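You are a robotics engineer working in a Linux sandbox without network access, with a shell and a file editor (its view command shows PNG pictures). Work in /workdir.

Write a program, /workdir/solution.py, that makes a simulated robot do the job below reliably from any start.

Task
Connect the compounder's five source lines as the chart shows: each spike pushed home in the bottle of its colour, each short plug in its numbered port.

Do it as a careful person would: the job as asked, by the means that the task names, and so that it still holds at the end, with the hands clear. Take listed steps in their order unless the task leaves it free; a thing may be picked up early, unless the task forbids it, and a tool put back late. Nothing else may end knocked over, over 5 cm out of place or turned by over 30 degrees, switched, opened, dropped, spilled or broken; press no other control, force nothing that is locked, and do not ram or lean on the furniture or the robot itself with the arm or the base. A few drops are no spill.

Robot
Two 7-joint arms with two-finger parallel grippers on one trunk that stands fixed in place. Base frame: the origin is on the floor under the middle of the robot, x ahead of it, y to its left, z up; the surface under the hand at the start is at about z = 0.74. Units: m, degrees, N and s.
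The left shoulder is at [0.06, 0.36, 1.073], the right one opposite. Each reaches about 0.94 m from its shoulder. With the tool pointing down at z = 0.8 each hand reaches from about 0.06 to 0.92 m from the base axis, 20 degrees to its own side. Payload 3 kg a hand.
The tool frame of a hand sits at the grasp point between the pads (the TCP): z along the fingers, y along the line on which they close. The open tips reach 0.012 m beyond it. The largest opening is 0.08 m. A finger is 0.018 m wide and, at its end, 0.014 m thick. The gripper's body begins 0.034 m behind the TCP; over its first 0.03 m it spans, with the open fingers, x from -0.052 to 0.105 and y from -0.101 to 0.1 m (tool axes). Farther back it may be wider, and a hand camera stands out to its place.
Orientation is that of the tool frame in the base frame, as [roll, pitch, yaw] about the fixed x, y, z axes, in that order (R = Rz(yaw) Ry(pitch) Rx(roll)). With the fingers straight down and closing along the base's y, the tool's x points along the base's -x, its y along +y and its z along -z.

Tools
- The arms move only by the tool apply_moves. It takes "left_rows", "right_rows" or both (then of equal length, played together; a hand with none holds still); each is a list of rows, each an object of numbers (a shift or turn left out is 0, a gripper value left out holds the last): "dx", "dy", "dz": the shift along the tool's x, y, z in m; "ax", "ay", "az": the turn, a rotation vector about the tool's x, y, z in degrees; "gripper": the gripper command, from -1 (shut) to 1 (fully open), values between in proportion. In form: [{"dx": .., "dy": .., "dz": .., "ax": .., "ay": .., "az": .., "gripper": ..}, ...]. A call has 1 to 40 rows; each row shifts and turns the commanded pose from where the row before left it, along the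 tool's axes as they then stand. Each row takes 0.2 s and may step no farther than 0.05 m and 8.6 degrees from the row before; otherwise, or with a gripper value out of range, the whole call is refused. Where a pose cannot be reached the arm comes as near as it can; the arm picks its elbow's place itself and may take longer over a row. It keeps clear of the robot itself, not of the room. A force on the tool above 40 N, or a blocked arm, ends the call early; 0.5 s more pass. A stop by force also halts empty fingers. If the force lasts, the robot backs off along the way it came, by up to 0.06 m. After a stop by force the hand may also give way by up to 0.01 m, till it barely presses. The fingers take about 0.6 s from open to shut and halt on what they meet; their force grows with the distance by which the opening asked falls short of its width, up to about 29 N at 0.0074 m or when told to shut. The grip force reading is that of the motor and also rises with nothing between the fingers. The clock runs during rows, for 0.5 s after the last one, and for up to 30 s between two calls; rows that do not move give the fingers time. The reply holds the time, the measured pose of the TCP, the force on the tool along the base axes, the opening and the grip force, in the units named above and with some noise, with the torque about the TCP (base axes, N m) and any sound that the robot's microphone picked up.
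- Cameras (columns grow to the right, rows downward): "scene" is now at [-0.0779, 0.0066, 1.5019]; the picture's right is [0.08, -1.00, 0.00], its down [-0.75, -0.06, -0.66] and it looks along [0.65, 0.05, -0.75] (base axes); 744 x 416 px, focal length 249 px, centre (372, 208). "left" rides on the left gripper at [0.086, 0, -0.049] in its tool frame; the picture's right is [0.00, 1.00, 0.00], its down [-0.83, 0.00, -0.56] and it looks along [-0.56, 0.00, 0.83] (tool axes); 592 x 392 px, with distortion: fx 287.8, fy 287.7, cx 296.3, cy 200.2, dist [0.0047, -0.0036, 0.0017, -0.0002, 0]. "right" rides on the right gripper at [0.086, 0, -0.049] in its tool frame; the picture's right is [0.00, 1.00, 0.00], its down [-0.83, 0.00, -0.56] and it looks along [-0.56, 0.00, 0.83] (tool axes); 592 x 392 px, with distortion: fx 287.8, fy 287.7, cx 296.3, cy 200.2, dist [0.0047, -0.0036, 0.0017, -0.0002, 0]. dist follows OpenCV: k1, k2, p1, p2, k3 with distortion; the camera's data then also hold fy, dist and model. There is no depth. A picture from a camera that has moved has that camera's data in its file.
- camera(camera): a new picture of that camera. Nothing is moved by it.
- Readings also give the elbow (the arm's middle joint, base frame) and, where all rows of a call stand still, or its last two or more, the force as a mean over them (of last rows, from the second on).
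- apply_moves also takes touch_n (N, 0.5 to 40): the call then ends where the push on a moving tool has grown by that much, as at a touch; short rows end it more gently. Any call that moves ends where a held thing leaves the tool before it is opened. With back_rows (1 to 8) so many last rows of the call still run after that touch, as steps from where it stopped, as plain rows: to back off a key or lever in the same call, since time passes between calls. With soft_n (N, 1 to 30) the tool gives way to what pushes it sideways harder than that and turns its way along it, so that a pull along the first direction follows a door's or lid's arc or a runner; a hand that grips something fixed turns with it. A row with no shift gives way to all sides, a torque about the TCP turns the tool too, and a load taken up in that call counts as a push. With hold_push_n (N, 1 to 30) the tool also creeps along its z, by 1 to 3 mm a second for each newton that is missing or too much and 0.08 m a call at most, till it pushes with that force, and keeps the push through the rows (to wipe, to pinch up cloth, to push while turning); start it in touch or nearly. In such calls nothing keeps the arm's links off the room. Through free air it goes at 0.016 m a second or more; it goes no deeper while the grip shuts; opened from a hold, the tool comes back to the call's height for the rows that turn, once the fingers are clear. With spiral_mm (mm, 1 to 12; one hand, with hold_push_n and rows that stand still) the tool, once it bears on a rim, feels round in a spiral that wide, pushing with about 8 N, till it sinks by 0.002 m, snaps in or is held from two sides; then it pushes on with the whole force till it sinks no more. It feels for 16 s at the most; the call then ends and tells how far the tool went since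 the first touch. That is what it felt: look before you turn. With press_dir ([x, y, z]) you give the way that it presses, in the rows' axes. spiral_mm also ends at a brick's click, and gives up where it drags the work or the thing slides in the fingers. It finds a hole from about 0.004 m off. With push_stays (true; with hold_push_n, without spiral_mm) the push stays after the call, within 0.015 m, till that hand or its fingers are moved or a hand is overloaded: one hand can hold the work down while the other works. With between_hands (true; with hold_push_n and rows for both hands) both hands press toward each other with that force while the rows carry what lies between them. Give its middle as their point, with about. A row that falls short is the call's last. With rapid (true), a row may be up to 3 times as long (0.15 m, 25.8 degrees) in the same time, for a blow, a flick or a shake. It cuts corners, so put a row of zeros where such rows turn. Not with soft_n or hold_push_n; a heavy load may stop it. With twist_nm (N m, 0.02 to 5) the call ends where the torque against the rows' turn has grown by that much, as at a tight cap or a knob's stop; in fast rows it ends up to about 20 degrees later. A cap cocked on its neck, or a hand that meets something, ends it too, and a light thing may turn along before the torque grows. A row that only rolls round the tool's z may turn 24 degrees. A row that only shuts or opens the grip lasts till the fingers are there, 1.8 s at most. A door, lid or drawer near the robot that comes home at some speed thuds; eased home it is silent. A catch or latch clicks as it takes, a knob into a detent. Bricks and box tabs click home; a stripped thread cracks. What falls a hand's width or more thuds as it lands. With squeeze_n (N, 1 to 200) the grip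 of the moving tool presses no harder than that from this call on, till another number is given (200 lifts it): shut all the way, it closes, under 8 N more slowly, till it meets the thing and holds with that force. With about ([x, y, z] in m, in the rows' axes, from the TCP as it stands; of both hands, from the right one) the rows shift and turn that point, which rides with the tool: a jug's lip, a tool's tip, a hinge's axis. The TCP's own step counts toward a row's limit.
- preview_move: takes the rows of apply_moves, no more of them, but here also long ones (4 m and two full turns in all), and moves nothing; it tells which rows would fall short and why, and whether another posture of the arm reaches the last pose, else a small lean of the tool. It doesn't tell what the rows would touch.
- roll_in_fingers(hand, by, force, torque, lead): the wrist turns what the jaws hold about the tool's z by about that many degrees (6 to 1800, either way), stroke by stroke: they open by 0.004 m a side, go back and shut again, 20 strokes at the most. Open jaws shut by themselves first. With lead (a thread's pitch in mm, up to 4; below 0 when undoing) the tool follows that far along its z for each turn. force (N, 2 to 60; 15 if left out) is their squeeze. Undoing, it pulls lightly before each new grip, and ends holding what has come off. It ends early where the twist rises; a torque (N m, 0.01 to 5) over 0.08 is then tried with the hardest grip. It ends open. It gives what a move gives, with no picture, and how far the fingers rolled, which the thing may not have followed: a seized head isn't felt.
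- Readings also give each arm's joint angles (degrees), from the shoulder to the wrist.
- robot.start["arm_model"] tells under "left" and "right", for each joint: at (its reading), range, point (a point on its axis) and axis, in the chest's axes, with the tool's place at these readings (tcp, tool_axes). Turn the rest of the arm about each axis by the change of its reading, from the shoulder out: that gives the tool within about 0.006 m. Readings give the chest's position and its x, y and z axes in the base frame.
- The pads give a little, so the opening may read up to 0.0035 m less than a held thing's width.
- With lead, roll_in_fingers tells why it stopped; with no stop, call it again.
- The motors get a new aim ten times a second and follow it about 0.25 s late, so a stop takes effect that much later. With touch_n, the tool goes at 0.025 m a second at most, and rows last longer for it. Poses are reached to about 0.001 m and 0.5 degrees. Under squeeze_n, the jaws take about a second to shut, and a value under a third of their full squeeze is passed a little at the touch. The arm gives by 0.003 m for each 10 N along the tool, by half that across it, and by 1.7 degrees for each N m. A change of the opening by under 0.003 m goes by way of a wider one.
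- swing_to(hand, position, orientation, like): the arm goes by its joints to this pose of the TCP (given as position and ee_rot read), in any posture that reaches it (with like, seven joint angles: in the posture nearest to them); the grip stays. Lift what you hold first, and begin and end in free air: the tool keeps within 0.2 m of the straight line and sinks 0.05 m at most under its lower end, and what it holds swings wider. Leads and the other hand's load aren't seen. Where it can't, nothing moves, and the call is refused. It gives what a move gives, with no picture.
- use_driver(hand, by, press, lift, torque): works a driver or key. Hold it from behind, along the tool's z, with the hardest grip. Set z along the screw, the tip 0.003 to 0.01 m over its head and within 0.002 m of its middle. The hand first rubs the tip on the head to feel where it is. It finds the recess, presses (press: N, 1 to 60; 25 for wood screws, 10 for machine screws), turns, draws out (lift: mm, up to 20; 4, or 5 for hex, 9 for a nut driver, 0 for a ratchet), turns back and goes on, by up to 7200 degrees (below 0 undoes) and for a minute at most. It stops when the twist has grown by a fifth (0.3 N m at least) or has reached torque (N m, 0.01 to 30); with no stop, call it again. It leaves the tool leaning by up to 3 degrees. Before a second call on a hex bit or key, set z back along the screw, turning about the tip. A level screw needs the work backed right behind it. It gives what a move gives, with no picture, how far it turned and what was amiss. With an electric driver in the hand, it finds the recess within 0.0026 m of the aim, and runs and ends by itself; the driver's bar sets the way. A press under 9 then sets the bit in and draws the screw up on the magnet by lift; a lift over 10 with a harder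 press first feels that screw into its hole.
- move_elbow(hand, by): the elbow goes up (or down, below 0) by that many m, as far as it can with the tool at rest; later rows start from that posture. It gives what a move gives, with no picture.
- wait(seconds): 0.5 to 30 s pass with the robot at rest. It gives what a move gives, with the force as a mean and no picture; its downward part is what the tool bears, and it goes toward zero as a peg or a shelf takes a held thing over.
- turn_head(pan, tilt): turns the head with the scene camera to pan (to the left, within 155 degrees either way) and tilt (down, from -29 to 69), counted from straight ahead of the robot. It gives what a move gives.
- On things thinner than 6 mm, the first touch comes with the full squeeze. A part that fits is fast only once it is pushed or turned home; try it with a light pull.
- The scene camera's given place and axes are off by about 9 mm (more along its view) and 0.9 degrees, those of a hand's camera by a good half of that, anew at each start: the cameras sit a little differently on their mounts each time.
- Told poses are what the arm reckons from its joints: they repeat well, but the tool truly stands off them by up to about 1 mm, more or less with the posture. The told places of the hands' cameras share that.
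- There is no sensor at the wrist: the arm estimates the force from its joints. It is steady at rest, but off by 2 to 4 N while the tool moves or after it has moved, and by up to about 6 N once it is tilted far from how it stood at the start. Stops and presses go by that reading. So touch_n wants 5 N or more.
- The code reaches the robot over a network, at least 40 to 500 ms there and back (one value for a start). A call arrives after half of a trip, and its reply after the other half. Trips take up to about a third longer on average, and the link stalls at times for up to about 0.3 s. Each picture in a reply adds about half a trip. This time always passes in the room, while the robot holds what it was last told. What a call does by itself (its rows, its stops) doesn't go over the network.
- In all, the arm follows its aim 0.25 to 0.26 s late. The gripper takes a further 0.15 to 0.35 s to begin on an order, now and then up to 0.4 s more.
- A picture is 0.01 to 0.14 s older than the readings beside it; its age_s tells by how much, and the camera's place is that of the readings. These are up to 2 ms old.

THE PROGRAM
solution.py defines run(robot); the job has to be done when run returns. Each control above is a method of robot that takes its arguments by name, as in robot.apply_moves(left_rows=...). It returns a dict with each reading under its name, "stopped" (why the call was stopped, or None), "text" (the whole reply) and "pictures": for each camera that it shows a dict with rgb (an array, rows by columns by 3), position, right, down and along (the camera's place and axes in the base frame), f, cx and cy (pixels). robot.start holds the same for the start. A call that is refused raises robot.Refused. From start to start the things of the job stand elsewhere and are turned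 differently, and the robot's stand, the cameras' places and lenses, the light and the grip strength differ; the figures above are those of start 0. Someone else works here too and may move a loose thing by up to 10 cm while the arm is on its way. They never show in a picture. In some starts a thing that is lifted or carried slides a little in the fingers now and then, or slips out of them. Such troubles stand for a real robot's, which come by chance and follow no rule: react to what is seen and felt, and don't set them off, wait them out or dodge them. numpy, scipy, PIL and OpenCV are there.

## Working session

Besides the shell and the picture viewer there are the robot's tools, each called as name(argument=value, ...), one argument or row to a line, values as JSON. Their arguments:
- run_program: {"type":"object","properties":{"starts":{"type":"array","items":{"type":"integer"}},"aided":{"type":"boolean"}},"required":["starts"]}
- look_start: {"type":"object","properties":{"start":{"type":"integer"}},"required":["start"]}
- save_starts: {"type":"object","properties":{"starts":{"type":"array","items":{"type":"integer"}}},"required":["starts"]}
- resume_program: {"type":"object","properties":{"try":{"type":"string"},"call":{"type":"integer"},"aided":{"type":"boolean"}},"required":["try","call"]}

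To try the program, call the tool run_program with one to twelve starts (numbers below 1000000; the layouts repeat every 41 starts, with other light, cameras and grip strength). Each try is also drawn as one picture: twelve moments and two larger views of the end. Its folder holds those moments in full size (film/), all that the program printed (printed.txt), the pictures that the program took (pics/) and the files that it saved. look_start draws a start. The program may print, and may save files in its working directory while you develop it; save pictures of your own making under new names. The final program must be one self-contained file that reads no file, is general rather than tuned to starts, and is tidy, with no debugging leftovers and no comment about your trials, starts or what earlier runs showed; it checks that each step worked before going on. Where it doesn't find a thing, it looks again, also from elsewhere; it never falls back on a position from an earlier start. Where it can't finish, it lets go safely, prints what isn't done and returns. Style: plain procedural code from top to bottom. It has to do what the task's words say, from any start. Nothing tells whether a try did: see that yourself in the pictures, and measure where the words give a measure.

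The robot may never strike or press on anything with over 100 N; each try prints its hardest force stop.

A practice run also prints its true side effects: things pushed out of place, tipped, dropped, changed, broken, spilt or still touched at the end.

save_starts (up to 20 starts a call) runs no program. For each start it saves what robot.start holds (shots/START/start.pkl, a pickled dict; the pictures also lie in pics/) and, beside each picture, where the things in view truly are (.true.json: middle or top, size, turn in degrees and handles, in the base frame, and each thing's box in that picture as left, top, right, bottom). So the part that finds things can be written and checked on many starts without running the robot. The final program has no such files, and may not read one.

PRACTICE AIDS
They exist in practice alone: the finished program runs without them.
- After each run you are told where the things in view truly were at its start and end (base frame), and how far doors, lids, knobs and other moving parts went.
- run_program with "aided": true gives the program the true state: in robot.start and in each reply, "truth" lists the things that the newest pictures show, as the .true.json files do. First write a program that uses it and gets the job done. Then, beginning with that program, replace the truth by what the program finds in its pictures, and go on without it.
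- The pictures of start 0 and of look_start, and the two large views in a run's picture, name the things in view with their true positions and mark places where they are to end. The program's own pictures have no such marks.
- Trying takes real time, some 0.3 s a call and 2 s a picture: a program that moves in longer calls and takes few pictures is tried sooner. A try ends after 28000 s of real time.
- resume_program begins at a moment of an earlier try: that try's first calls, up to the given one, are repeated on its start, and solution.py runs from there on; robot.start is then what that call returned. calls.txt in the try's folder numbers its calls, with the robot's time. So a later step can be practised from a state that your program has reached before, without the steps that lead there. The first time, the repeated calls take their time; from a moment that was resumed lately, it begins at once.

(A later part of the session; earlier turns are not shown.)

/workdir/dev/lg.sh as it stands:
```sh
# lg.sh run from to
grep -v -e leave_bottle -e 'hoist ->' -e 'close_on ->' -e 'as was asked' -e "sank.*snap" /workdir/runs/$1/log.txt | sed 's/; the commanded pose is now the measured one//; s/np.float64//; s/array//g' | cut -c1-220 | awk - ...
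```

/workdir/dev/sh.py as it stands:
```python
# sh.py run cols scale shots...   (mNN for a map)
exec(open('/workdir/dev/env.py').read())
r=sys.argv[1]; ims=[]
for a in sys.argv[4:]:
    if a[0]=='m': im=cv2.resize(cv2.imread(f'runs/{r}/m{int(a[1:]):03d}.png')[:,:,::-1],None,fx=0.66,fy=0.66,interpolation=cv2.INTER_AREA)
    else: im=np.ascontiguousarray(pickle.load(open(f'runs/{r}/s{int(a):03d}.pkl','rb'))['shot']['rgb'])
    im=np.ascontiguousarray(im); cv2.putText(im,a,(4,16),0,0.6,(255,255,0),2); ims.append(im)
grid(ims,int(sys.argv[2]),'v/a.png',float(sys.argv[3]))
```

run_program(
  starts=[67,75,78,80,103,82,83,85,87,91,97,99],
)

```text
start 67: the program ran to its end; ended at 2772 s after 1387 calls; force stops 2, the hardest at 40 N; side effects: none; picture: runs/056_start67/film.png
truly, at the start (base frame, m): red source line middle [0.704, -0.196, 0.743]; red line spike middle [0.831, -0.162, 0.747], turned -85.0 degrees; red line plug middle [0.833, -0.206, 0.746], turned -85.0 degrees; yellow source line middle [0.519, 0.471, 0.743]; yellow line spike middle [0.65, 0.481, 0.747], turned -95.0 degrees; yellow line plug middle [0.644, 0.437, 0.746], turned -95.0 degrees; blue source line middle [0.628, -0.273, 0.743]; blue line spike middle [0.759, -0.275, 0.747], turned -101.0 degrees; blue line plug middle [0.748, -0.318, 0.746], turned -101.0 degrees; green source line middle [0.657, -0.047, 0.743]; green line spike middle [0.778, -0.1, 0.747], turned -123.0 degrees; green line plug middle [0.751, -0.135, 0.746], turned -123.0 degrees; purple source line middle [0.573, 0.381, 0.743]; purple line spike middle [0.704, 0.373, 0.747], turned -103.0 degrees; purple line plug middle [0.692, 0.331, 0.746], turned -103.0 degrees; phosphate bottle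 middle [0.698, 0.022, 0.815], turned -83.0 degrees
truly, at the end (base frame, m): red source line middle [0.511, 0.357, 0.753]; red line spike middle [0.504, 0.311, 0.748], turned -48.0 degrees; red line plug middle [0.623, 0.308, 0.748], turned -92.0 degrees; yellow source line middle [0.606, 0.151, 0.839]; yellow line spike middle [0.687, 0.189, 0.872], turned 99.0 degrees; yellow line plug middle [0.545, 0.219, 0.772], turned -78.0 degrees; blue source line middle [0.502, -0.149, 0.76]; blue line spike middle [0.465, -0.204, 0.747], turned 114.0 degrees; blue line plug middle [0.585, -0.007, 0.772], turned -74.0 degrees; green source line middle [0.613, 0.132, 0.829]; green line spike middle [0.709, 0.078, 0.872], turned 136.0 degrees; green line plug middle [0.555, 0.163, 0.771], turned -80.0 degrees; purple source line middle [0.645, -0.012, 0.833]; purple line spike middle [0.719, 0.022, 0.872], turned 101.0 degrees; purple line plug middle [0.579, 0.051, 0.772], turned -78.0 degrees; pump drive middle [0.415, -0.74, 0.811], turned -90.0 degrees
Setback: the right hand was stopped on its way.
Setback: the red spike did not go in.
Setback: a finger came down on something beside the red cable.
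Setback: the blue spike did not go in.
Setback: the red cable cannot be pinched where it lies.
Setback: there is no free place for the red line.
Setback: the red cable cannot be pinched where it lies.
Setback: a finger came down on something beside the red cable.
Setback: there is no free place for the blue line.
Setback: the fingers did not close on the red cable.
Setback: the red cable cannot be pinched where it lies.
Setback: the red cable cannot be pinched where it lies.
Setback: the red cable cannot be pinched where it lies.
Setback: the red cable cannot be pinched where it lies.
Setback: the red cable cannot be pinched where it lies.
Setback: the blue line cannot be taken where it lies.
Setback: there is no free place for the blue line.
Setback: there is no free place for the blue line.
Setback: a finger came down on something beside the blue cable.
Setback: the fingers did not close on the blue cable.
Setback: a finger came down on something beside the blue cable.
Setback: there is no free place for the blue line.
Not done: the red plug is not seated.
Not done: the red spike is not seated.
Not done: the blue spike is not seated.

start 75: the program ran to its end; ended at 1451 s after 660 calls; force stops 1, the hardest at 45 N; side effects: none; picture: runs/056_start75/film.png
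truly, at the start (base frame, m): red source line middle [0.623, -0.218, 0.743]; red line spike middle [0.747, -0.26, 0.747], turned -119.0 degrees; red line plug middle [0.724, -0.298, 0.746], turned -119.0 degrees; yellow source line middle [0.511, 0.355, 0.743]; yellow line spike middle [0.64, 0.334, 0.747], turned -109.0 degrees; yellow line plug middle [0.624, 0.293, 0.746], turned -109.0 degrees; blue source line middle [0.485, -0.358, 0.743]; blue line spike middle [0.616, -0.368, 0.747], turned -104.0 degrees; blue line plug middle [0.603, -0.41, 0.746], turned -104.0 degrees; green source line middle [0.68, -0.12, 0.743]; green line spike middle [0.812, -0.122, 0.747], turned -101.0 degrees; green line plug middle [0.801, -0.165, 0.746], turned -101.0 degrees; purple source line middle [0.581, 0.244, 0.743]; purple line spike middle [0.711, 0.267, 0.747], turned -89.0 degrees; purple line plug middle [0.709, 0.223, 0.746], turned -89.0 degrees; potassium bottle middle [0.657, 0.155, 0.814], turned -78.0 degrees
truly, at the end (base frame, m): red source line middle [0.579, 0.082, 0.852]; red line spike middle [0.66, 0.154, 0.872], turned 110.0 degrees; red line plug middle [0.569, 0.004, 0.771], turned -72.0 degrees; yellow source line middle [0.557, 0.091, 0.858]; yellow line spike middle [0.678, 0.1, 0.872], turned -74.0 degrees; yellow line plug middle [0.534, 0.113, 0.771], turned 108.0 degrees; blue source line middle [0.611, 0.007, 0.828]; blue line spike middle [0.696, 0.047, 0.872], turned 108.0 degrees; blue line plug middle [0.604, -0.105, 0.77], turned -70.0 degrees; green source line middle [0.533, -0.018, 0.767]; green line spike middle [0.479, 0.065, 0.753], turned -141.0 degrees; green line plug middle [0.552, 0.059, 0.771], turned 116.0 degrees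; purple source line middle [0.654, -0.039, 0.839]; purple line spike middle [0.732, -0.062, 0.872], turned -84.0 degrees; purple line plug middle [0.588, -0.05, 0.771], turned 108.0 degrees; pump drive middle [0.415, -0.84, 0.811], turned -90.0 degrees
Setback: the right hand was stopped on its way.
Setback: a finger came down on something beside the green line.
Setback: the green cable cannot be pinched where it lies.
Setback: a finger came down on something beside the green line.
Setback: a finger came down on something beside the green line.
Setback: a finger came down on something beside the green line.
Setback: the green line cannot be taken where it lies.
Setback: a finger came down on something beside the green line.
Setback: the green line cannot be taken where it lies.
Setback: the green line cannot be taken where it lies.
Not done: the green spike is not seated.

start 78: the program ran to its end; ended at 1009 s after 436 calls; force stops 0; side effects: none; picture: runs/056_start78/film.png
truly, at the start (base frame, m): red source line middle [0.482, -0.286, 0.743]; red line spike middle [0.613, -0.291, 0.747], turned -102.0 degrees; red line plug middle [0.602, -0.333, 0.746], turned -102.0 degrees; yellow source line middle [0.619, 0.259, 0.743]; yellow line spike middle [0.712, 0.352, 0.747], turned -55.0 degrees; yellow line plug middle [0.735, 0.314, 0.746], turned -55.0 degrees; blue source line middle [0.607, -0.363, 0.743]; blue line spike middle [0.738, -0.388, 0.747], turned -124.0 degrees; blue line plug middle [0.711, -0.423, 0.746], turned -124.0 degrees; green source line middle [0.617, -0.229, 0.743]; green line spike middle [0.748, -0.24, 0.747], turned -105.0 degrees; green line plug middle [0.735, -0.282, 0.746], turned -105.0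 degrees; purple source line middle [0.607, 0.172, 0.744]; purple line spike middle [0.72, 0.221, 0.747], turned -61.0 degrees; purple line plug middle [0.738, 0.181, 0.746], turned -61.0 degrees; potassium bottle middle [0.743, 0.107, 0.814], turned -92.0 degrees
truly, at the end (base frame, m): red source line middle [0.651, 0.094, 0.837]; red line spike middle [0.744, 0.107, 0.872], turned -91.0 degrees; red line plug middle [0.606, -0.001, 0.772], turned -93.0 degrees; yellow source line middle [0.664, 0.063, 0.833]; yellow line spike middle [0.741, 0.051, 0.872], turned 90.0 degrees; yellow line plug middle [0.61, 0.112, 0.771], turned -92.0 degrees; blue source line middle [0.648, -0.097, 0.87]; blue line spike middle [0.739, -0.007, 0.872], turned 88.0 degrees; blue line plug middle [0.602, -0.115, 0.772], turned -92.0 degrees; green source line middle [0.64, -0.044, 0.834]; green line spike middle [0.736, -0.064, 0.872], turned 11.0 degrees; green line plug middle [0.608, 0.055, 0.772], turned -92.0 degrees; purple source line middle [0.65, -0.134, 0.827]; purple line spike middle [0.735, -0.12, 0.872], turned -84.0 degrees; purple line plug middle [0.604, -0.059, 0.771], turned 88.0 degrees; pump rotor middle [0.455, -0.742, 0.759], turned -70.0 degrees

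start 80: the program ran to its end; ended at 946 s after 412 calls; force stops 0; side effects: none; picture: runs/056_start80/film.png
truly, at the start (base frame, m): red source line middle [0.648, -0.198, 0.743]; red line spike middle [0.768, -0.145, 0.747], turned -76.0 degrees; red line plug middle [0.777, -0.188, 0.746], turned -76.0 degrees; yellow source line middle [0.696, 0.439, 0.743]; yellow line spike middle [0.82, 0.481, 0.747], turned -81.0 degrees; yellow line plug middle [0.825, 0.437, 0.746], turned -81.0 degrees; blue source line middle [0.503, -0.303, 0.743]; blue line spike middle [0.626, -0.258, 0.747], turned -80.0 degrees; blue line plug middle [0.632, -0.302, 0.746], turned -80.0 degrees; green source line middle [0.566, -0.086, 0.743]; green line spike middle [0.695, -0.059, 0.747], turned -88.0 degrees; green line plug middle [0.694, -0.103, 0.746], turned -88.0 degrees; purple source line middle [0.622, 0.367, 0.743]; purple line spike middle [0.753, 0.37, 0.747], turned -98.0 degrees; purple line plug middle [0.744, 0.327, 0.746], turned -98.0 degrees; potassium bottle middle [0.689, 0.258, 0.814], turned -81.0 degrees
truly, at the end (base frame, m): red source line middle [0.593, 0.215, 0.84]; red line spike middle [0.69, 0.258, 0.872], turned 99.0 degrees; red line plug middle [0.576, 0.125, 0.771], turned -81.0 degrees; yellow source line middle [0.585, 0.246, 0.869]; yellow line spike middle [0.699, 0.202, 0.872], turned -80.0 degrees; yellow line plug middle [0.558, 0.237, 0.771], turned 99.0 degrees; blue source line middle [0.616, 0.093, 0.846]; blue line spike middle [0.707, 0.146, 0.872], turned 100.0 degrees; blue line plug middle [0.595, 0.012, 0.771], turned -81.0 degrees; green source line middle [0.632, 0.103, 0.83];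 green line spike middle [0.717, 0.09, 0.872], turned 99.0 degrees; green line plug middle [0.567, 0.181, 0.772], turned -80.0 degrees; purple source line middle [0.65, 0.002, 0.833]; purple line spike middle [0.726, 0.033, 0.872], turned 97.0 degrees; purple line plug middle [0.586, 0.068, 0.772], turned -80.0 degrees; pump drive middle [0.415, -0.74, 0.811], turned -90.0 degrees

start 103: the program ran to its end; ended at 850 s after 403 calls; force stops 0; side effects: none; picture: runs/056_start103/film.png
truly, at the start (base frame, m): red source line middle [0.762, -0.202, 0.743]; red line spike middle [0.886, -0.156, 0.747], turned -80.0 degrees; red line plug middle [0.891, -0.2, 0.746], turned -80.0 degrees; yellow source line middle [0.633, 0.446, 0.743]; yellow line spike middle [0.76, 0.478, 0.747], turned -86.0 degrees; yellow line plug middle [0.761, 0.434, 0.746], turned -86.0 degrees; blue source line middle [0.63, -0.371, 0.743]; blue line spike middle [0.737, -0.296, 0.747], turned -65.0 degrees; blue line plug middle [0.754, -0.337, 0.746], turned -65.0 degrees; green source line middle [0.702, -0.156, 0.743]; green line spike middle [0.805, -0.074, 0.747], turned -62.0 degrees; green line plug middle [0.823, -0.114, 0.746], turned -62.0 degrees; purple source line middle [0.715, 0.381, 0.743]; purple line spike middle [0.845, 0.404, 0.747], turned -90.0 degrees; purple line plug middle [0.843, 0.36, 0.746], turned -90.0 degrees; potassium bottle middle [0.803, 0.247, 0.814], turned -92.0 degrees
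truly, at the end (base frame, m): red source line middle [0.732, 0.18, 0.852]; red line spike middle [0.803, 0.247, 0.872], turned 80.0 degrees; red line plug middle [0.667, 0.138, 0.771], turned -92.0 degrees; yellow source line middle [0.726, 0.206, 0.835]; yellow line spike middle [0.803, 0.189, 0.873], turned 103.0 degrees; yellow line plug middle [0.671, 0.251, 0.771], turned -91.0 degrees; blue source line middle [0.702, 0.123, 0.842]; blue line spike middle [0.8, 0.133, 0.872], turned -98.0 degrees; blue line plug middle [0.663, 0.024, 0.772], turned -92.0 degrees; green source line middle [0.712, 0.101, 0.832]; green line spike middle [0.798, 0.076, 0.872], turned 89.0 degrees; green line plug middle [0.669, 0.194, 0.772], turned -91.0 degrees; purple source line middle [0.717, 0.0, 0.834]; purple line spike middle [0.796, 0.019, 0.872], turned 87.0 degrees; purple line plug middle [0.665, 0.08, 0.772], turned -91.0 degrees; pump drive middle [0.515, -0.74, 0.811], turned -90.0 degrees

start 82: the program ran to its end; ended at 957 s after 398 calls; force stops 0; side effects: none; picture: runs/056_start82/film.png
truly, at the start (base frame, m): red source line middle [0.536, -0.242, 0.743]; red line spike middle [0.664, -0.271, 0.747], turned -113.0 degrees; red line plug middle [0.645, -0.311, 0.746], turned -113.0 degrees; yellow source line middle [0.496, 0.404, 0.743]; yellow line spike middle [0.624, 0.374, 0.747], turned -113.0 degrees; yellow line plug middle [0.605, 0.335, 0.746], turned -113.0 degrees; blue source line middle [0.648, -0.331, 0.743]; blue line spike middle [0.78, -0.323, 0.747], turned -118.0 degrees; blue line plug middle [0.757, -0.361, 0.746], turned -118.0 degrees; green source line middle [0.635, -0.211, 0.743]; green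 line spike middle [0.745, -0.178, 0.747], turned -61.0 degrees; green line plug middle [0.764, -0.218, 0.746], turned -61.0 degrees; purple source line middle [0.614, 0.255, 0.743]; purple line spike middle [0.742, 0.286, 0.747], turned -86.0 degrees; purple line plug middle [0.743, 0.242, 0.746], turned -86.0 degrees; potassium bottle middle [0.688, 0.152, 0.814], turned -80.0 degrees
truly, at the end (base frame, m): red source line middle [0.611, 0.123, 0.828]; red line spike middle [0.689, 0.152, 0.872], turned -96.0 degrees; red line plug middle [0.578, 0.016, 0.771], turned -80.0 degrees; yellow source line middle [0.591, 0.067, 0.84]; yellow line spike middle [0.699, 0.096, 0.872], turned -72.0 degrees; yellow line plug middle [0.557, 0.128, 0.772], turned -80.0 degrees; blue source line middle [0.652, -0.063, 0.859]; blue line spike middle [0.709, 0.04, 0.872], turned 98.0 degrees; green source line middle [0.622, -0.025, 0.836]; green line spike middle [0.719, -0.016, 0.872], turned 94.0 degrees; green line plug middle [0.568, 0.072, 0.772], turned -78.0 degrees; purple source line middle [0.652, -0.107, 0.834]; purple line spike middle [0.729, -0.072, 0.872], turned 93.0 degrees; purple line plug middle [0.588, -0.04, 0.772], turned -79.0 degrees; pump drive middle [0.415, -0.84, 0.811], turned -90.0 degrees; pump rotor middle [0.455, -0.692, 0.759], turned -70.0 degrees

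start 83: the program ran to its end; ended at 841 s after 358 calls; force stops 0; side effects: none; picture: runs/056_start83/film.png
truly, at the start (base frame, m): red source line middle [0.511, -0.294, 0.743]; red line spike middle [0.642, -0.31, 0.747], turned -107.0 degrees; red line plug middle [0.627, -0.351, 0.746], turned -107.0 degrees; yellow source line middle [0.667, 0.278, 0.743]; yellow line spike middle [0.796, 0.305, 0.747], turned -88.0 degrees; yellow line plug middle [0.795, 0.261, 0.746], turned -88.0 degrees; blue source line middle [0.697, -0.28, 0.743]; blue line spike middle [0.814, -0.334, 0.747], turned -125.0 degrees; blue line plug middle [0.79, -0.371, 0.746], turned -125.0 degrees; green source line middle [0.624, -0.198, 0.744]; green line spike middle [0.755, -0.22, 0.747], turned -109.0 degrees; green line plug middle [0.735, -0.259, 0.747], turned -108.0 degrees; purple source line middle [0.523, 0.171, 0.743]; purple line spike middle [0.652, 0.196, 0.747], turned -89.0 degrees; purple line plug middle [0.65, 0.152, 0.746], turned -89.0 degrees; potassium bottle middle [0.722, 0.089, 0.814], turned -91.0 degrees
truly, at the end (base frame, m): red source line middle [0.626, 0.044, 0.855]; red line spike middle [0.722, 0.088, 0.872], turned 89.0 degrees; red line plug middle [0.587, -0.022, 0.771], turned -92.0 degrees; yellow source line middle [0.605, 0.056, 0.857]; yellow line spike middle [0.722, 0.032, 0.872], turned -90.0 degrees; yellow line plug middle [0.59, 0.092, 0.771], turned 89.0 degrees; blue source line middle [0.613, -0.034, 0.834]; blue line spike middle [0.72, -0.025, 0.872], turned 63.0 degrees; blue line plug middle [0.584, -0.136, 0.772], turned -92.0 degrees; green source line middle [0.661, -0.018,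 0.845]; green line spike middle [0.718, -0.082, 0.872], turned 89.0 degrees; green line plug middle [0.588, 0.035, 0.772], turned -91.0 degrees; purple source line middle [0.649, -0.089, 0.852]; purple line spike middle [0.717, -0.139, 0.872], turned -92.0 degrees; purple line plug middle [0.585, -0.079, 0.772], turned 89.0 degrees; pump rotor middle [0.455, -0.742, 0.759], turned -70.0 degrees

start 85: the program ran to its end; ended at 1027 s after 403 calls; force stops 0; side effects: none; picture: runs/056_start85/film.png
truly, at the start (base frame, m): red source line middle [0.774, -0.314, 0.745]; red line spike middle [0.898, -0.269, 0.747], turned -82.0 degrees; red line plug middle [0.902, -0.313, 0.746], turned -82.0 degrees; yellow source line middle [0.62, 0.343, 0.743]; yellow line spike middle [0.748, 0.312, 0.747], turned -113.0 degrees; yellow line plug middle [0.728, 0.273, 0.746], turned -113.0 degrees; blue source line middle [0.763, -0.455, 0.743]; blue line spike middle [0.871, -0.38, 0.747], turned -65.0 degrees; blue line plug middle [0.887, -0.421, 0.746], turned -65.0 degrees; green source line middle [0.69, -0.306, 0.743]; green line spike middle [0.796, -0.228, 0.747], turned -64.0 degrees; green line plug middle [0.813, -0.269, 0.746], turned -64.0 degrees; purple source line middle [0.641, 0.177, 0.743]; purple line spike middle [0.763, 0.225, 0.747], turned -78.0 degrees; purple line plug middle [0.77, 0.182, 0.746], turned -78.0 degrees; potassium bottle middle [0.764, 0.093, 0.814], turned -94.0 degrees
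truly, at the end (base frame, m): red source line middle [0.689, 0.053, 0.842]; red line spike middle [0.764, 0.093, 0.872], turned 95.0 degrees; red line plug middle [0.624, -0.012, 0.771], turned 86.0 degrees; yellow source line middle [0.664, 0.052, 0.845]; yellow line spike middle [0.76, 0.036, 0.872], turned -93.0 degrees; yellow line plug middle [0.632, 0.102, 0.772], turned -94.0 degrees; blue source line middle [0.674, -0.033, 0.836]; blue line spike middle [0.756, -0.021, 0.872], turned -77.0 degrees; blue line plug middle [0.616, -0.125, 0.772], turned -94.0 degrees; green source line middle [0.664, -0.053, 0.833]; green line spike middle [0.753, -0.077, 0.872], turned 88.0 degrees; green line plug middle [0.628, 0.045, 0.772], turned -94.0 degrees; purple source line middle [0.689, -0.073, 0.841]; purple line spike middle [0.749, -0.134, 0.872], turned -99.0 degrees; purple line plug middle [0.62, -0.069, 0.771], turned 86.0 degrees; pump roller middle [0.415, -0.75, 0.75], turned 90.0 degrees

start 87: the program ran to its end; ended at 914 s after 390 calls; force stops 0; side effects: none; picture: runs/056_start87/film.png
truly, at the start (base frame, m): red source line middle [0.524, -0.431, 0.743]; red line spike middle [0.629, -0.353, 0.747], turned -63.0 degrees; red line plug middle [0.647, -0.394, 0.746], turned -63.0 degrees; yellow source line middle [0.535, 0.192, 0.743]; yellow line spike middle [0.629, 0.284, 0.747], turned -56.0 degrees; yellow line plug middle [0.652, 0.246, 0.746], turned -56.0 degrees; blue source line middle [0.649, -0.454, 0.743]; blue line spike middle [0.761, -0.385, 0.747], turned -68.0 degrees; blue line plug middle [0.775, -0.427, 0.746], turned -68.0 degrees; green source line middle [0.598, -0.288, 0.743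]; green line spike middle [0.727, -0.268, 0.747], turned -91.0 degrees; green line plug middle [0.724, -0.312, 0.746], turned -91.0 degrees; purple source line middle [0.596, 0.121, 0.743]; purple line spike middle [0.71, 0.185, 0.747], turned -70.0 degrees; purple line plug middle [0.723, 0.143, 0.746], turned -70.0 degrees; phosphate bottle middle [0.718, -0.191, 0.814], turned -103.0 degrees
truly, at the end (base frame, m): red source line middle [0.685, 0.033, 0.83]; red line spike middle [0.768, 0.032, 0.872], turned -97.0 degrees; red line plug middle [0.614, -0.051, 0.771], turned -103.0 degrees; yellow source line middle [0.66, 0.023, 0.85]; yellow line spike middle [0.756, -0.024, 0.873], turned -95.0 degrees; yellow line plug middle [0.639, 0.06, 0.771], turned -103.0 degrees; blue source line middle [0.665, -0.086, 0.834]; blue line spike middle [0.743, -0.08, 0.872], turned -102.0 degrees; blue line plug middle [0.589, -0.162, 0.772], turned 77.0 degrees; green source line middle [0.649, -0.099, 0.833]; green line spike middle [0.73, -0.135, 0.872], turned 74.0 degrees; green line plug middle [0.626, 0.005, 0.772], turned -102.0 degrees; purple source line middle [0.667, -0.123, 0.841]; purple line spike middle [0.719, -0.191, 0.872], turned -100.0 degrees; purple line plug middle [0.602, -0.107, 0.771], turned 78.0 degrees; pump rotor middle [0.455, -0.792, 0.759], turned -70.0 degrees

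start 91: the program ran to its end; ended at 1094 s after 446 calls; force stops 0; side effects: none; picture: runs/056_start91/film.png
truly, at the start (base frame, m): red source line middle [0.724, -0.2, 0.743]; red line spike middle [0.85, -0.166, 0.747], turned -85.0 degrees; red line plug middle [0.852, -0.21, 0.746], turned -85.0 degrees; yellow source line middle [0.788, 0.392, 0.743]; yellow line spike middle [0.916, 0.425, 0.747], turned -84.0 degrees; yellow line plug middle [0.916, 0.38, 0.746], turned -84.0 degrees; blue source line middle [0.658, -0.344, 0.743]; blue line spike middle [0.744, -0.245, 0.747], turned -51.0 degrees; blue line plug middle [0.77, -0.281, 0.746], turned -51.0 degrees; green source line middle [0.574, -0.041, 0.743]; green line spike middle [0.701, -0.072, 0.747], turned -113.0 degrees; green line plug middle [0.682, -0.111, 0.746], turned -113.0 degrees; purple source line middle [0.677, 0.351, 0.744]; purple line spike middle [0.806, 0.388, 0.747], turned -83.0 degrees; phosphate bottle middle [0.754, 0.015, 0.814], turned -95.0 degrees; magnesium bottle middle [0.759, 0.072, 0.814], turned -95.0 degrees
truly, at the end (base frame, m): red source line middle [0.672, 0.217, 0.851]; red line spike middle [0.773, 0.243, 0.872], turned 98.0 degrees; red line plug middle [0.632, 0.14, 0.771], turned -95.0 degrees; yellow source line middle [0.688, 0.271, 0.871]; yellow line spike middle [0.768, 0.186, 0.872], turned -87.0 degrees; yellow line plug middle [0.641, 0.253, 0.772], turned 85.0 degrees; blue source line middle [0.663, 0.105, 0.846]; blue line spike middle [0.764, 0.129, 0.872], turned 92.0 degrees; blue line plug middle [0.622, 0.026, 0.772], turned -95.0 degrees; green source line middle [0.66, 0.107, 0.833]; green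 line spike middle [0.759, 0.072, 0.872], turned -94.0 degrees; green line plug middle [0.636, 0.197, 0.771], turned 86.0 degrees; purple source line middle [0.686, 0.034, 0.844]; purple line spike middle [0.754, 0.015, 0.872], turned -172.0 degrees; purple line plug middle [0.627, 0.083, 0.772], turned 86.0 degrees; pump drive middle [0.465, -0.74, 0.811], turned -90.0 degrees

start 97: the program ran to its end; ended at 1554 s after 732 calls; force stops 0; side effects: none; picture: runs/056_start97/film.png
truly, at the start (base frame, m): red source line middle [0.544, -0.341, 0.743]; red line spike middle [0.637, -0.248, 0.747], turned -55.0 degrees; red line plug middle [0.66, -0.285, 0.746], turned -55.0 degrees; yellow source line middle [0.615, 0.291, 0.743]; yellow line spike middle [0.728, 0.359, 0.747], turned -69.0 degrees; yellow line plug middle [0.741, 0.317, 0.746], turned -69.0 degrees; blue source line middle [0.498, -0.444, 0.743]; blue line spike middle [0.591, -0.351, 0.747], turned -55.0 degrees; blue line plug middle [0.614, -0.389, 0.746], turned -55.0 degrees; green source line middle [0.54, -0.196, 0.743]; green line spike middle [0.661, -0.145, 0.747], turned -77.0 degrees; green line plug middle [0.668, -0.189, 0.746], turned -77.0 degrees; purple source line middle [0.746, 0.123, 0.764]; purple line spike middle [0.807, 0.234, 0.747], turned -59.0 degrees; purple line plug middle [0.828, 0.195, 0.746], turned -59.0 degrees; potassium bottle middle [0.691, 0.159, 0.814], turned -90.0 degrees
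truly, at the end (base frame, m): red source line middle [0.579, 0.123, 0.839]; red line spike middle [0.692, 0.159, 0.872], turned -147.0 degrees; red line plug middle [0.558, 0.044, 0.772], turned -90.0 degrees; yellow source line middle [0.578, 0.095, 0.844]; yellow line spike middle [0.692, 0.102, 0.872], turned -85.0 degrees; yellow line plug middle [0.558, 0.158, 0.771], turned -90.0 degrees; blue source line middle [0.61, 0.033, 0.829]; blue line spike middle [0.691, 0.044, 0.872], turned -84.0 degrees; blue line plug middle [0.559, -0.069, 0.771], turned -92.0 degrees; green source line middle [0.623, 0.038, 0.835]; green line spike middle [0.692, -0.012, 0.872], turned 124.0 degrees; green line plug middle [0.558, 0.101, 0.772], turned 91.0 degrees; purple source line middle [0.608, -0.044, 0.839]; purple line spike middle [0.692, -0.069, 0.872], turned 118.0 degrees; purple line plug middle [0.558, -0.013, 0.772], turned -91.0 degrees; pump drive middle [0.415, -0.84, 0.811], turned -90.0 degrees
Setback: the fingers did not close on the purple line.
Setback: the fingers did not close on the purple line.
Setback: the purple spike has turned in the fingers.
Setback: the fingers did not close on the purple cable.
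Setback: there is no free place for the purple line.

start 99: the program ran to its end; ended at 1027 s after 426 calls; force stops 3, the hardest at 40 N; side effects: none; picture: runs/056_start99/film.png
truly, at the start (base frame, m): red source line middle [0.526, -0.377, 0.743]; red line spike middle [0.665, -0.364, 0.747], turned -91.0 degrees; red line plug middle [0.641, -0.402, 0.746], turned -86.0 degrees; yellow source line middle [0.539, 0.146, 0.743]; yellow line spike middle [0.661, 0.195, 0.747], turned -78.0 degrees; yellow line plug middle [0.668, 0.152, 0.746], turned -78.0 degrees; blue source line middle [0.514, -0.43, 0.744]; blue line spike middle [0.628, -0.474, 0.747], turned -123.0 degrees; blue line plug middle [0.625, -0.505, 0.746], turned -119.0 degrees; green source line middle [0.658, -0.262, 0.743]; green line spike middle [0.787, -0.281, 0.747], turned -109.0 degrees; green line plug middle [0.771, -0.322, 0.746], turned -109.0 degrees; purple source line middle [0.648, 0.105, 0.743]; purple line spike middle [0.758, 0.176, 0.747], turned -67.0 degrees; purple line plug middle [0.773, 0.135, 0.746], turned -67.0 degrees; nutrition compounder middle [0.696, -0.071, 0.771], turned -104.0 degrees
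truly, at the end (base frame, m): red source line middle [0.676, 0.043, 0.829]; red line spike middle [0.765, 0.029, 0.872], turned 22.0 degrees; red line plug middle [0.61, -0.05, 0.771], turned -105.0 degrees; yellow source line middle [0.645, 0.034, 0.867]; yellow line spike middle [0.752, -0.026, 0.872], turned -97.0 degrees; yellow line plug middle [0.637, 0.061, 0.771], turned 76.0 degrees; blue source line middle [0.653, -0.111, 0.837]; blue line spike middle [0.738, -0.081, 0.872], turned -108.0 degrees; blue line plug middle [0.583, -0.161, 0.772], turned 76.0 degrees; green source line middle [0.648, -0.086, 0.839]; green line spike middle [0.725, -0.137, 0.872], turned -103.0 degrees; green line plug middle [0.623, 0.005, 0.771], turned 77.0 degrees; purple source line middle [0.646, -0.159, 0.832]; purple line spike middle [0.712, -0.192, 0.872], turned 76.0 degrees; purple line plug middle [0.596, -0.105, 0.772], turned -104.0 degrees; pump roller middle [0.365, -0.738, 0.75], turned 90.0 degrees
```

```bash
cd /workdir; grep -h -e "gap" -e draw_cable runs/056*/log.txt | awk '{printf "%s ", $NF} END{print ""}'; for r in runs/056*; do echo $r $(grep -e " gap " -e draw_cable -e press_afresh $r/log.txt | sed 's/\[[0-9]*\] *//; s/gap //; s/press_afresh.*/P/; s/draw_cable_aside.*/D/' | tr '\n' ' '); done; sh dev/lg.sh 056_start67 0 1400 | grep -v -e housing -e closed -e elbow -e check_seats -e survey_table -e tidy_up -e SETBACK -e " route " -e '^ \[' | cut -c1-200
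```

```text
-0.20 0.05 -0.45 0.55 0.05 -0.20 0.05 0.55 0.05 -0.20 0.05 -0.20 2.55 1 2.80 -1 0.55 -0.20 0.05 2.05 1 0.05 0.05 -0.70 -0.45 0.30 -0.20 0.05 0.30 -0.20 0.55 0.30 0.30 -0.45 -0.20 -0.45 0.05 -0.20 -0.20 -0.20 0.55 -2.20 0.30 0.30 0.55 -0.70 0.80 0.80 0.55 0.05 0.55 0.05 0.30 0.80 0.05 1.80 1 0.80 0.30 0.55 0.05 0.55 0.80 0.55 0.55 
runs/056_start103 purple -0.20 red 0.05 green -0.45 yellow 0.55 blue 0.05
runs/056_start67 green -0.20 purple 0.05 yellow 0.55
runs/056_start75 blue 0.05 purple -0.20 yellow 0.05 red -0.20
runs/056_start78 P purple 2.55 D P purple 2.80 D P purple 0.55 yellow -0.20 red 0.05 green 2.05 D P green 0.05 blue 0.05
runs/056_start80 purple -0.70 red -0.45 green 0.30 yellow -0.20 blue 0.05
runs/056_start82 purple 0.30 red -0.20 green 0.55 yellow 0.30 blue 0.30
runs/056_start83 green -0.45 purple -0.20 yellow -0.45 blue 0.05 red -0.20
runs/056_start85 purple -0.20 red -0.20 green 0.55 yellow -2.20 blue 0.30
runs/056_start87 purple 0.30 red 0.55 green -0.70 yellow 0.80 blue 0.80
runs/056_start91 red 0.55 purple 0.05 yellow 0.55 green 0.05 blue 0.30
runs/056_start97 green 0.80 yellow 0.05 blue 1.80 D P blue 0.80 red 0.30 purple 0.55
runs/056_start99 purple 0.05 red 0.55 green 0.80 yellow 0.55 blue 0.55
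(9) (10) (11) (12) (13) (14) (15) [61] work_on blue plug
(16) [73]    grasp right [ 0.7398 -0.3161] -12 0.023 
(17) [96]    depth 6.5 [] 0.0135
[103]    pushed blue plug [-0.002   0.0005 -0.0011] ['heard: snap'] 5
(18) (19) [112]    landed [-0.002 -0.053] -20 NOT graspable
[112] work_on yellow plug
[112] shift_line yellow plug
(20) [124]    grasp left [0.4303 0.474 ] 270 0.022 
[132]    cable_route -> (([0.3617, 0.2898, 1.0656]), ([0.3226, 0.0677, 0.77  ]), (-10.0))
(21) (22) [154] work_on yellow plug
(23) [169]    grasp right [0.4062 0.25  ] 80 0.023 
(24) [191]    depth 6.8 [] 0.0135
[199]    pushed yellow plug [ 0.0013  0.0007 -0.0009] ['heard: snap'] 5
(25) (26) [206]    landed [-0.011 -0.024] 0 graspable
[206] work_on red plug
(27) [215]    grasp right [ 0.8242 -0.2059] 4 0.023 
(28) [237]    depth 8.0 [] 0.0135
[249]    pushed red plug [ 0.0002  0.0006 -0.001 ] ['heard: snap'] 9
(29) (30) [258]    landed [-0.009 -0.057] -16 graspable
[258] work_on purple plug
[258] shift_line purple plug
(31) [271]    grasp left [0.4857 0.4015] 255 0.022 
[280]    cable_route -> (([0.485 , 0.3913, 1.0721]), ([0.3689, 0.5924, 0.77  ]), (210.0))
(32) [300] work_on purple plug
(33) [305]    grasp left [0.4309 0.3959] -62 0.023 
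(34) [325]    depth 6.5 [] 0.0138
[342]    pushed purple plug [-0.0017  0.0054  0.0005] ['heard: snap'] 14
(35) (36) [358]    landed [-0.023 -0.01 ] -11 graspable
[358] work_on green plug
[358] free_line green
(37) [370]    grasp right [ 0.7127 -0.1112] 150 0.022 
[378]    freeing_goal -> (([ 0.592, -0.032,  0.743]), ([ 0.6145, -0.2887,  0.784 ]))
[383]    cable_route -> (([ 0.7094, -0.2166,  1.1417]), ([ 0.4259, -0.3198,  0.77  ]), (110.0))
[383] pull_from_under right [ 0.592 -0.032  0.743]
[408]    ! row 10 (right hand): the force on the tool passed its limit at 40 N (the readings are from [] [ 0.6324 -0.1041  1.1435] [1.3, 0.7, 1.1]
[408]   FAIL in pull_from_under Setback the right hand was stopped on its way [ 0.6324 -0.1041  1.1435] [  -1.8   13.3   29.4   92.5   -7.2   75.7 -121.6] 0.0027
(39) (40) (41) (42) [444] work_on green plug
(43) [458]    grasp right [ 0.6959 -0.1564] -44 0.023 
(44) [482]    depth 7.2 [] 0.0135
[494]    pushed green plug [-0.0012 -0.0002  0.0032] ['heard: snap'] 9
(45) (46) [503]    landed [-0.056  0.034] -76 graspable
[503] work_on green spike
(47) [510]    grasp right [ 0.41  -0.121] 130 0.025  risk 0.0
(49) [530]    depth 8.0 [] 0.014
[530]    pivot -12.5 []
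[539]    pushed green spike [-0.0008 -0.0004  0.0044] ['heard: snap'] 6
(50) [540]    gap green -0.20
(51) [566] work_on purple spike
(52) [572]    grasp right [0.365  0.2965] 96 0.025  risk 0.0
(54) [590]    depth 6.2 [] 0.0157
[590]    pivot -0.5 []
[600]    pushed purple spike [-0.0002 -0.0011  0.0006] ['heard: snap'] 6
(55) [602]    gap purple 0.05
(56) [628] work_on red spike
(57) [646]    grasp left [ 0.2487 -0.1402] -140 0.025  risk 0.0
(59) [668]    depth 6.8 [] 0.0157
[668]    pivot -0.5 []
[690]   FAIL in work_on Setback the red spike did not go in [0.6704 0.2392 0.901 ] [  85.8   62.   -64.7  125.9 -129.8   39.7   22.5] 0.0157
(61) (62) (63) (64) [747] work_on red spike
[747] shift_line red spike
(65) [760]    grasp left [0.4175 0.1809] 45 0.022 
[769]    cable_route -> (([0.375 , 0.1113, 0.93  ]), ([0.42  , 0.1893, 0.77  ]), (420.0))
(66) [782] work_on red spike
[782] shift_line red spike
(67) (68) (69) (70) [802]    grasp left [0.4309 0.184 ] 45 0.022 
[807]   FAIL in shift_line Setback a finger came down on something beside the red cable [0.4316 0.1842 0.759 ] [ 15.3  21.9   6.1 150.8 -17.8   7.4  83.5] 0.0219
(72) (73) (74) (75) [829] work_on blue spike
(76) [844]    grasp left [ 0.3044 -0.2611] -136 0.025  risk 0.0
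(78) [864]    depth 7.2 [] 0.0157
[864]    pivot -0.5 []
[885]   FAIL in work_on Setback the blue spike did not go in [0.692  0.1241 0.9006] [  70.6   44.8  -42.8  117.  -125.4   52.    -2.5] 0.0157
(80) (81) (82) (83) [939] work_on red spike
[939] shift_line red spike
(84) (85) (86) [965]    grasp left [0.452 0.234] 30 0.039 
[974]    cable_route -> (([0.3706, 0.1166, 0.93  ]), ([0.4552, 0.1474, 0.77  ]), (380.0))
[978]    !  ['heard: pop'] [0.3715 0.1167 0.9296] [2.1, 0.4, 0.6]
[988]    NOT SEEN seated red plug
(89) [990]    NOT SEEN seated red plug
(90) [992]    NOT SEEN seated red plug
(91) (92) (93) (94) [1011] work_on red plug
[1011] shift_line red plug
(95) [1024]    grasp left [0.3988 0.1205] 270 0.022 
[1034]    cable_route -> (([0.485 , 0.3713, 1.1429]), ([0.3335, 0.6337, 0.77  ]), (210.0))
(96) (97) [1058] work_on red plug
[1058] shift_line red plug
(98) [1068]    grasp left [0.3963 0.671 ] 15 0.022 
[1076]    cable_route -> (([0.3783, 0.6898, 1.0738]), ([0.4189, 0.4596, 0.77  ]), (10.0))
(99) [1091] work_on red plug
[1091] shift_line red plug
(100) (101) [1101]   FAIL in shift_line Setback the red cable cannot be pinched where it lies [0.4781 0.7208 0.8648] [-67.4  21.4  26.1 126.5 -16.2  35.2   0.5] 0.0216
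[1108]    NOT SEEN seated green plug
[1118]    !  ['heard: thud, thud'] [0.701  0.4182 1.0507] [0.3, 1.0, 3.0]
(104) (105) (106) (107) [1135] work_on red plug
[1135] free_line red
(108) [1145]    grasp left [0.4862 0.5431] 345 0.03 
[1154]    freeing_goal -> (([0.648, 0.56 , 0.743]), ([0.4107, 0.5182, 0.784 ]))
[1167] work_on red plug
[1167] shift_line red plug
(111) [1177]    grasp left [0.4374 0.5227] 0 0.022 
[1185]    cable_route -> (([0.4417, 0.5102, 1.25  ]), ([0.3705, 0.9139, 0.77  ]), (280.0))
(112) (113) [1210] work_on red plug
[1210] shift_line red plug
(114) [1214]    grasp left [0.4463 0.796 ] 345 0.022 
[1223]    cable_route -> (([0.3783, 0.8098, 1.2221]), ([0.4446, 0.4336, 0.77  ]), (280.0))
(115) (116) [1249] work_on red plug
(117) [1254]    grasp left [0.4572 0.394 ] -50 0.023 
(118) [1277]    depth 6.5 [] 0.0124
[1287]    pushed red plug [0.     0.0044 0.0012] ['heard: snap'] 6
(119) (120) [1305]    landed [-0.185 -0.026] -98 NOT graspable
[1305] work_on red spike
[1305] shift_line red spike
(122) [1334]    grasp left [0.3459 0.0636] 255 0.022 
[1342]    cable_route -> (([ 0.425 , -0.0687,  0.93  ]), ([0.38  , 0.0093, 0.77  ]), (300.0))
(123) [1355] work_on red spike
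[1355] shift_line red spike
(124) [1364]    grasp left [0.376 0.004] 135 0.022 
[1373]    cable_route -> (([ 0.35, -0.02,  0.93]), ([ 0.44, -0.02,  0.77]), (360.0))
(125) [1394] work_on yellow spike
```

```bash
cd /workdir; sh dev/lg.sh 056_start67 370 900 | grep -v -e closed -e elbow  -e SETBACK -e " route " -e '^ \[' | cut -c1-200 | head -70; python dev/sh.py 056_start67 3 0.85 39 49 50 58 59 61 77 78 80
```

```text
(37) [370]    grasp right [ 0.7127 -0.1112] 150 0.022 
[378]    freeing_goal -> (([ 0.592, -0.032,  0.743]), ([ 0.6145, -0.2887,  0.784 ]))
[383]    cable_route -> (([ 0.7094, -0.2166,  1.1417]), ([ 0.4259, -0.3198,  0.77  ]), (110.0))
[383] pull_from_under right [ 0.592 -0.032  0.743]
[408]    ! row 10 (right hand): the force on the tool passed its limit at 40 N (the readings are from [] [ 0.6324 -0.1041  1.1435] [1.3, 0.7, 1.1]
[408]   FAIL in pull_from_under Setback the right hand was stopped on its way [ 0.6324 -0.1041  1.1435] [  -1.8   13.3   29.4   92.5   -7.2   75.7 -121.6] 0.0027
[408] tidy_up
[418] check_seats
(38) [423]    housing 0.26 [ 5.9 -6.1] -1.0
[423]    housing 0.99 [ 11.6 -12.5] 5.0
[423] survey_table
(39) (40) (41) (42) [444] work_on green plug
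(43) [458]    grasp right [ 0.6959 -0.1564] -44 0.023 
(44) [482]    depth 7.2 [] 0.0135
[494]    pushed green plug [-0.0012 -0.0002  0.0032] ['heard: snap'] 9
(45) (46) [503]    landed [-0.056  0.034] -76 graspable
[503] work_on green spike
(47) [510]    grasp right [ 0.41  -0.121] 130 0.025  risk 0.0
(48) [522]    housing 0.96 [ 0.  -0.8] 0.0
(49) [530]    depth 8.0 [] 0.014
[530]    pivot -12.5 []
[539]    pushed green spike [-0.0008 -0.0004  0.0044] ['heard: snap'] 6
(50) [540]    gap green -0.20
(51) [566] work_on purple spike
(52) [572]    grasp right [0.365  0.2965] 96 0.025  risk 0.0
(53) [582]    housing 0.85 [ 0.7 -0.8] -0.5
(54) [590]    depth 6.2 [] 0.0157
[590]    pivot -0.5 []
[600]    pushed purple spike [-0.0002 -0.0011  0.0006] ['heard: snap'] 6
(55) [602]    gap purple 0.05
(56) [628] work_on red spike
(57) [646]    grasp left [ 0.2487 -0.1402] -140 0.025  risk 0.0
(58) [658]    housing 0.91 [-1.5 -2.2] 0.0
(59) [668]    depth 6.8 [] 0.0157
[668]    pivot -0.5 []
[690]   FAIL in work_on Setback the red spike did not go in [0.6704 0.2392 0.901 ] [  85.8   62.   -64.7  125.9 -129.8   39.7   22.5] 0.0157
[690] tidy_up
[727] check_seats
(60) [728]    housing 0.97 [ 0.8 -0.7] 0.0
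[728] survey_table
(61) (62) (63) (64) [747] work_on red spike
[747] shift_line red spike
(65) [760]    grasp left [0.4175 0.1809] 45 0.022 
[769]    cable_route -> (([0.375 , 0.1113, 0.93  ]), ([0.42  , 0.1893, 0.77  ]), (420.0))
(66) [782] work_on red spike
[782] shift_line red spike
(67) (68) (69) (70) [802]    grasp left [0.4309 0.184 ] 45 0.022 
[807]   FAIL in shift_line Setback a finger came down on something beside the red cable [0.4316 0.1842 0.759 ] [ 15.3  21.9   6.1 150.8 -17.8   7.4  83.5] 0.0219
[807] tidy_up
[810] check_seats
(71) [812]    housing 0.97 [ 0.7 -0. ] -0.5
[812] survey_table
(72) (73) (74) (75) [829] work_on blue spike
(76) [844]    grasp left [ 0.3044 -0.2611] -136 0.025  risk 0.0
(77) [856]    housing 0.90 [ 0.7 -3. ] -0.5
(78) [864]    depth 7.2 [] 0.0157
[864]    pivot -0.5 []
[885]   FAIL in work_on Setback the blue spike did not go in [0.692  0.1241 0.9006] [  70.6   44.8  -42.8  117.  -125.4   52.    -2.5] 0.0157
[885] tidy_up
```

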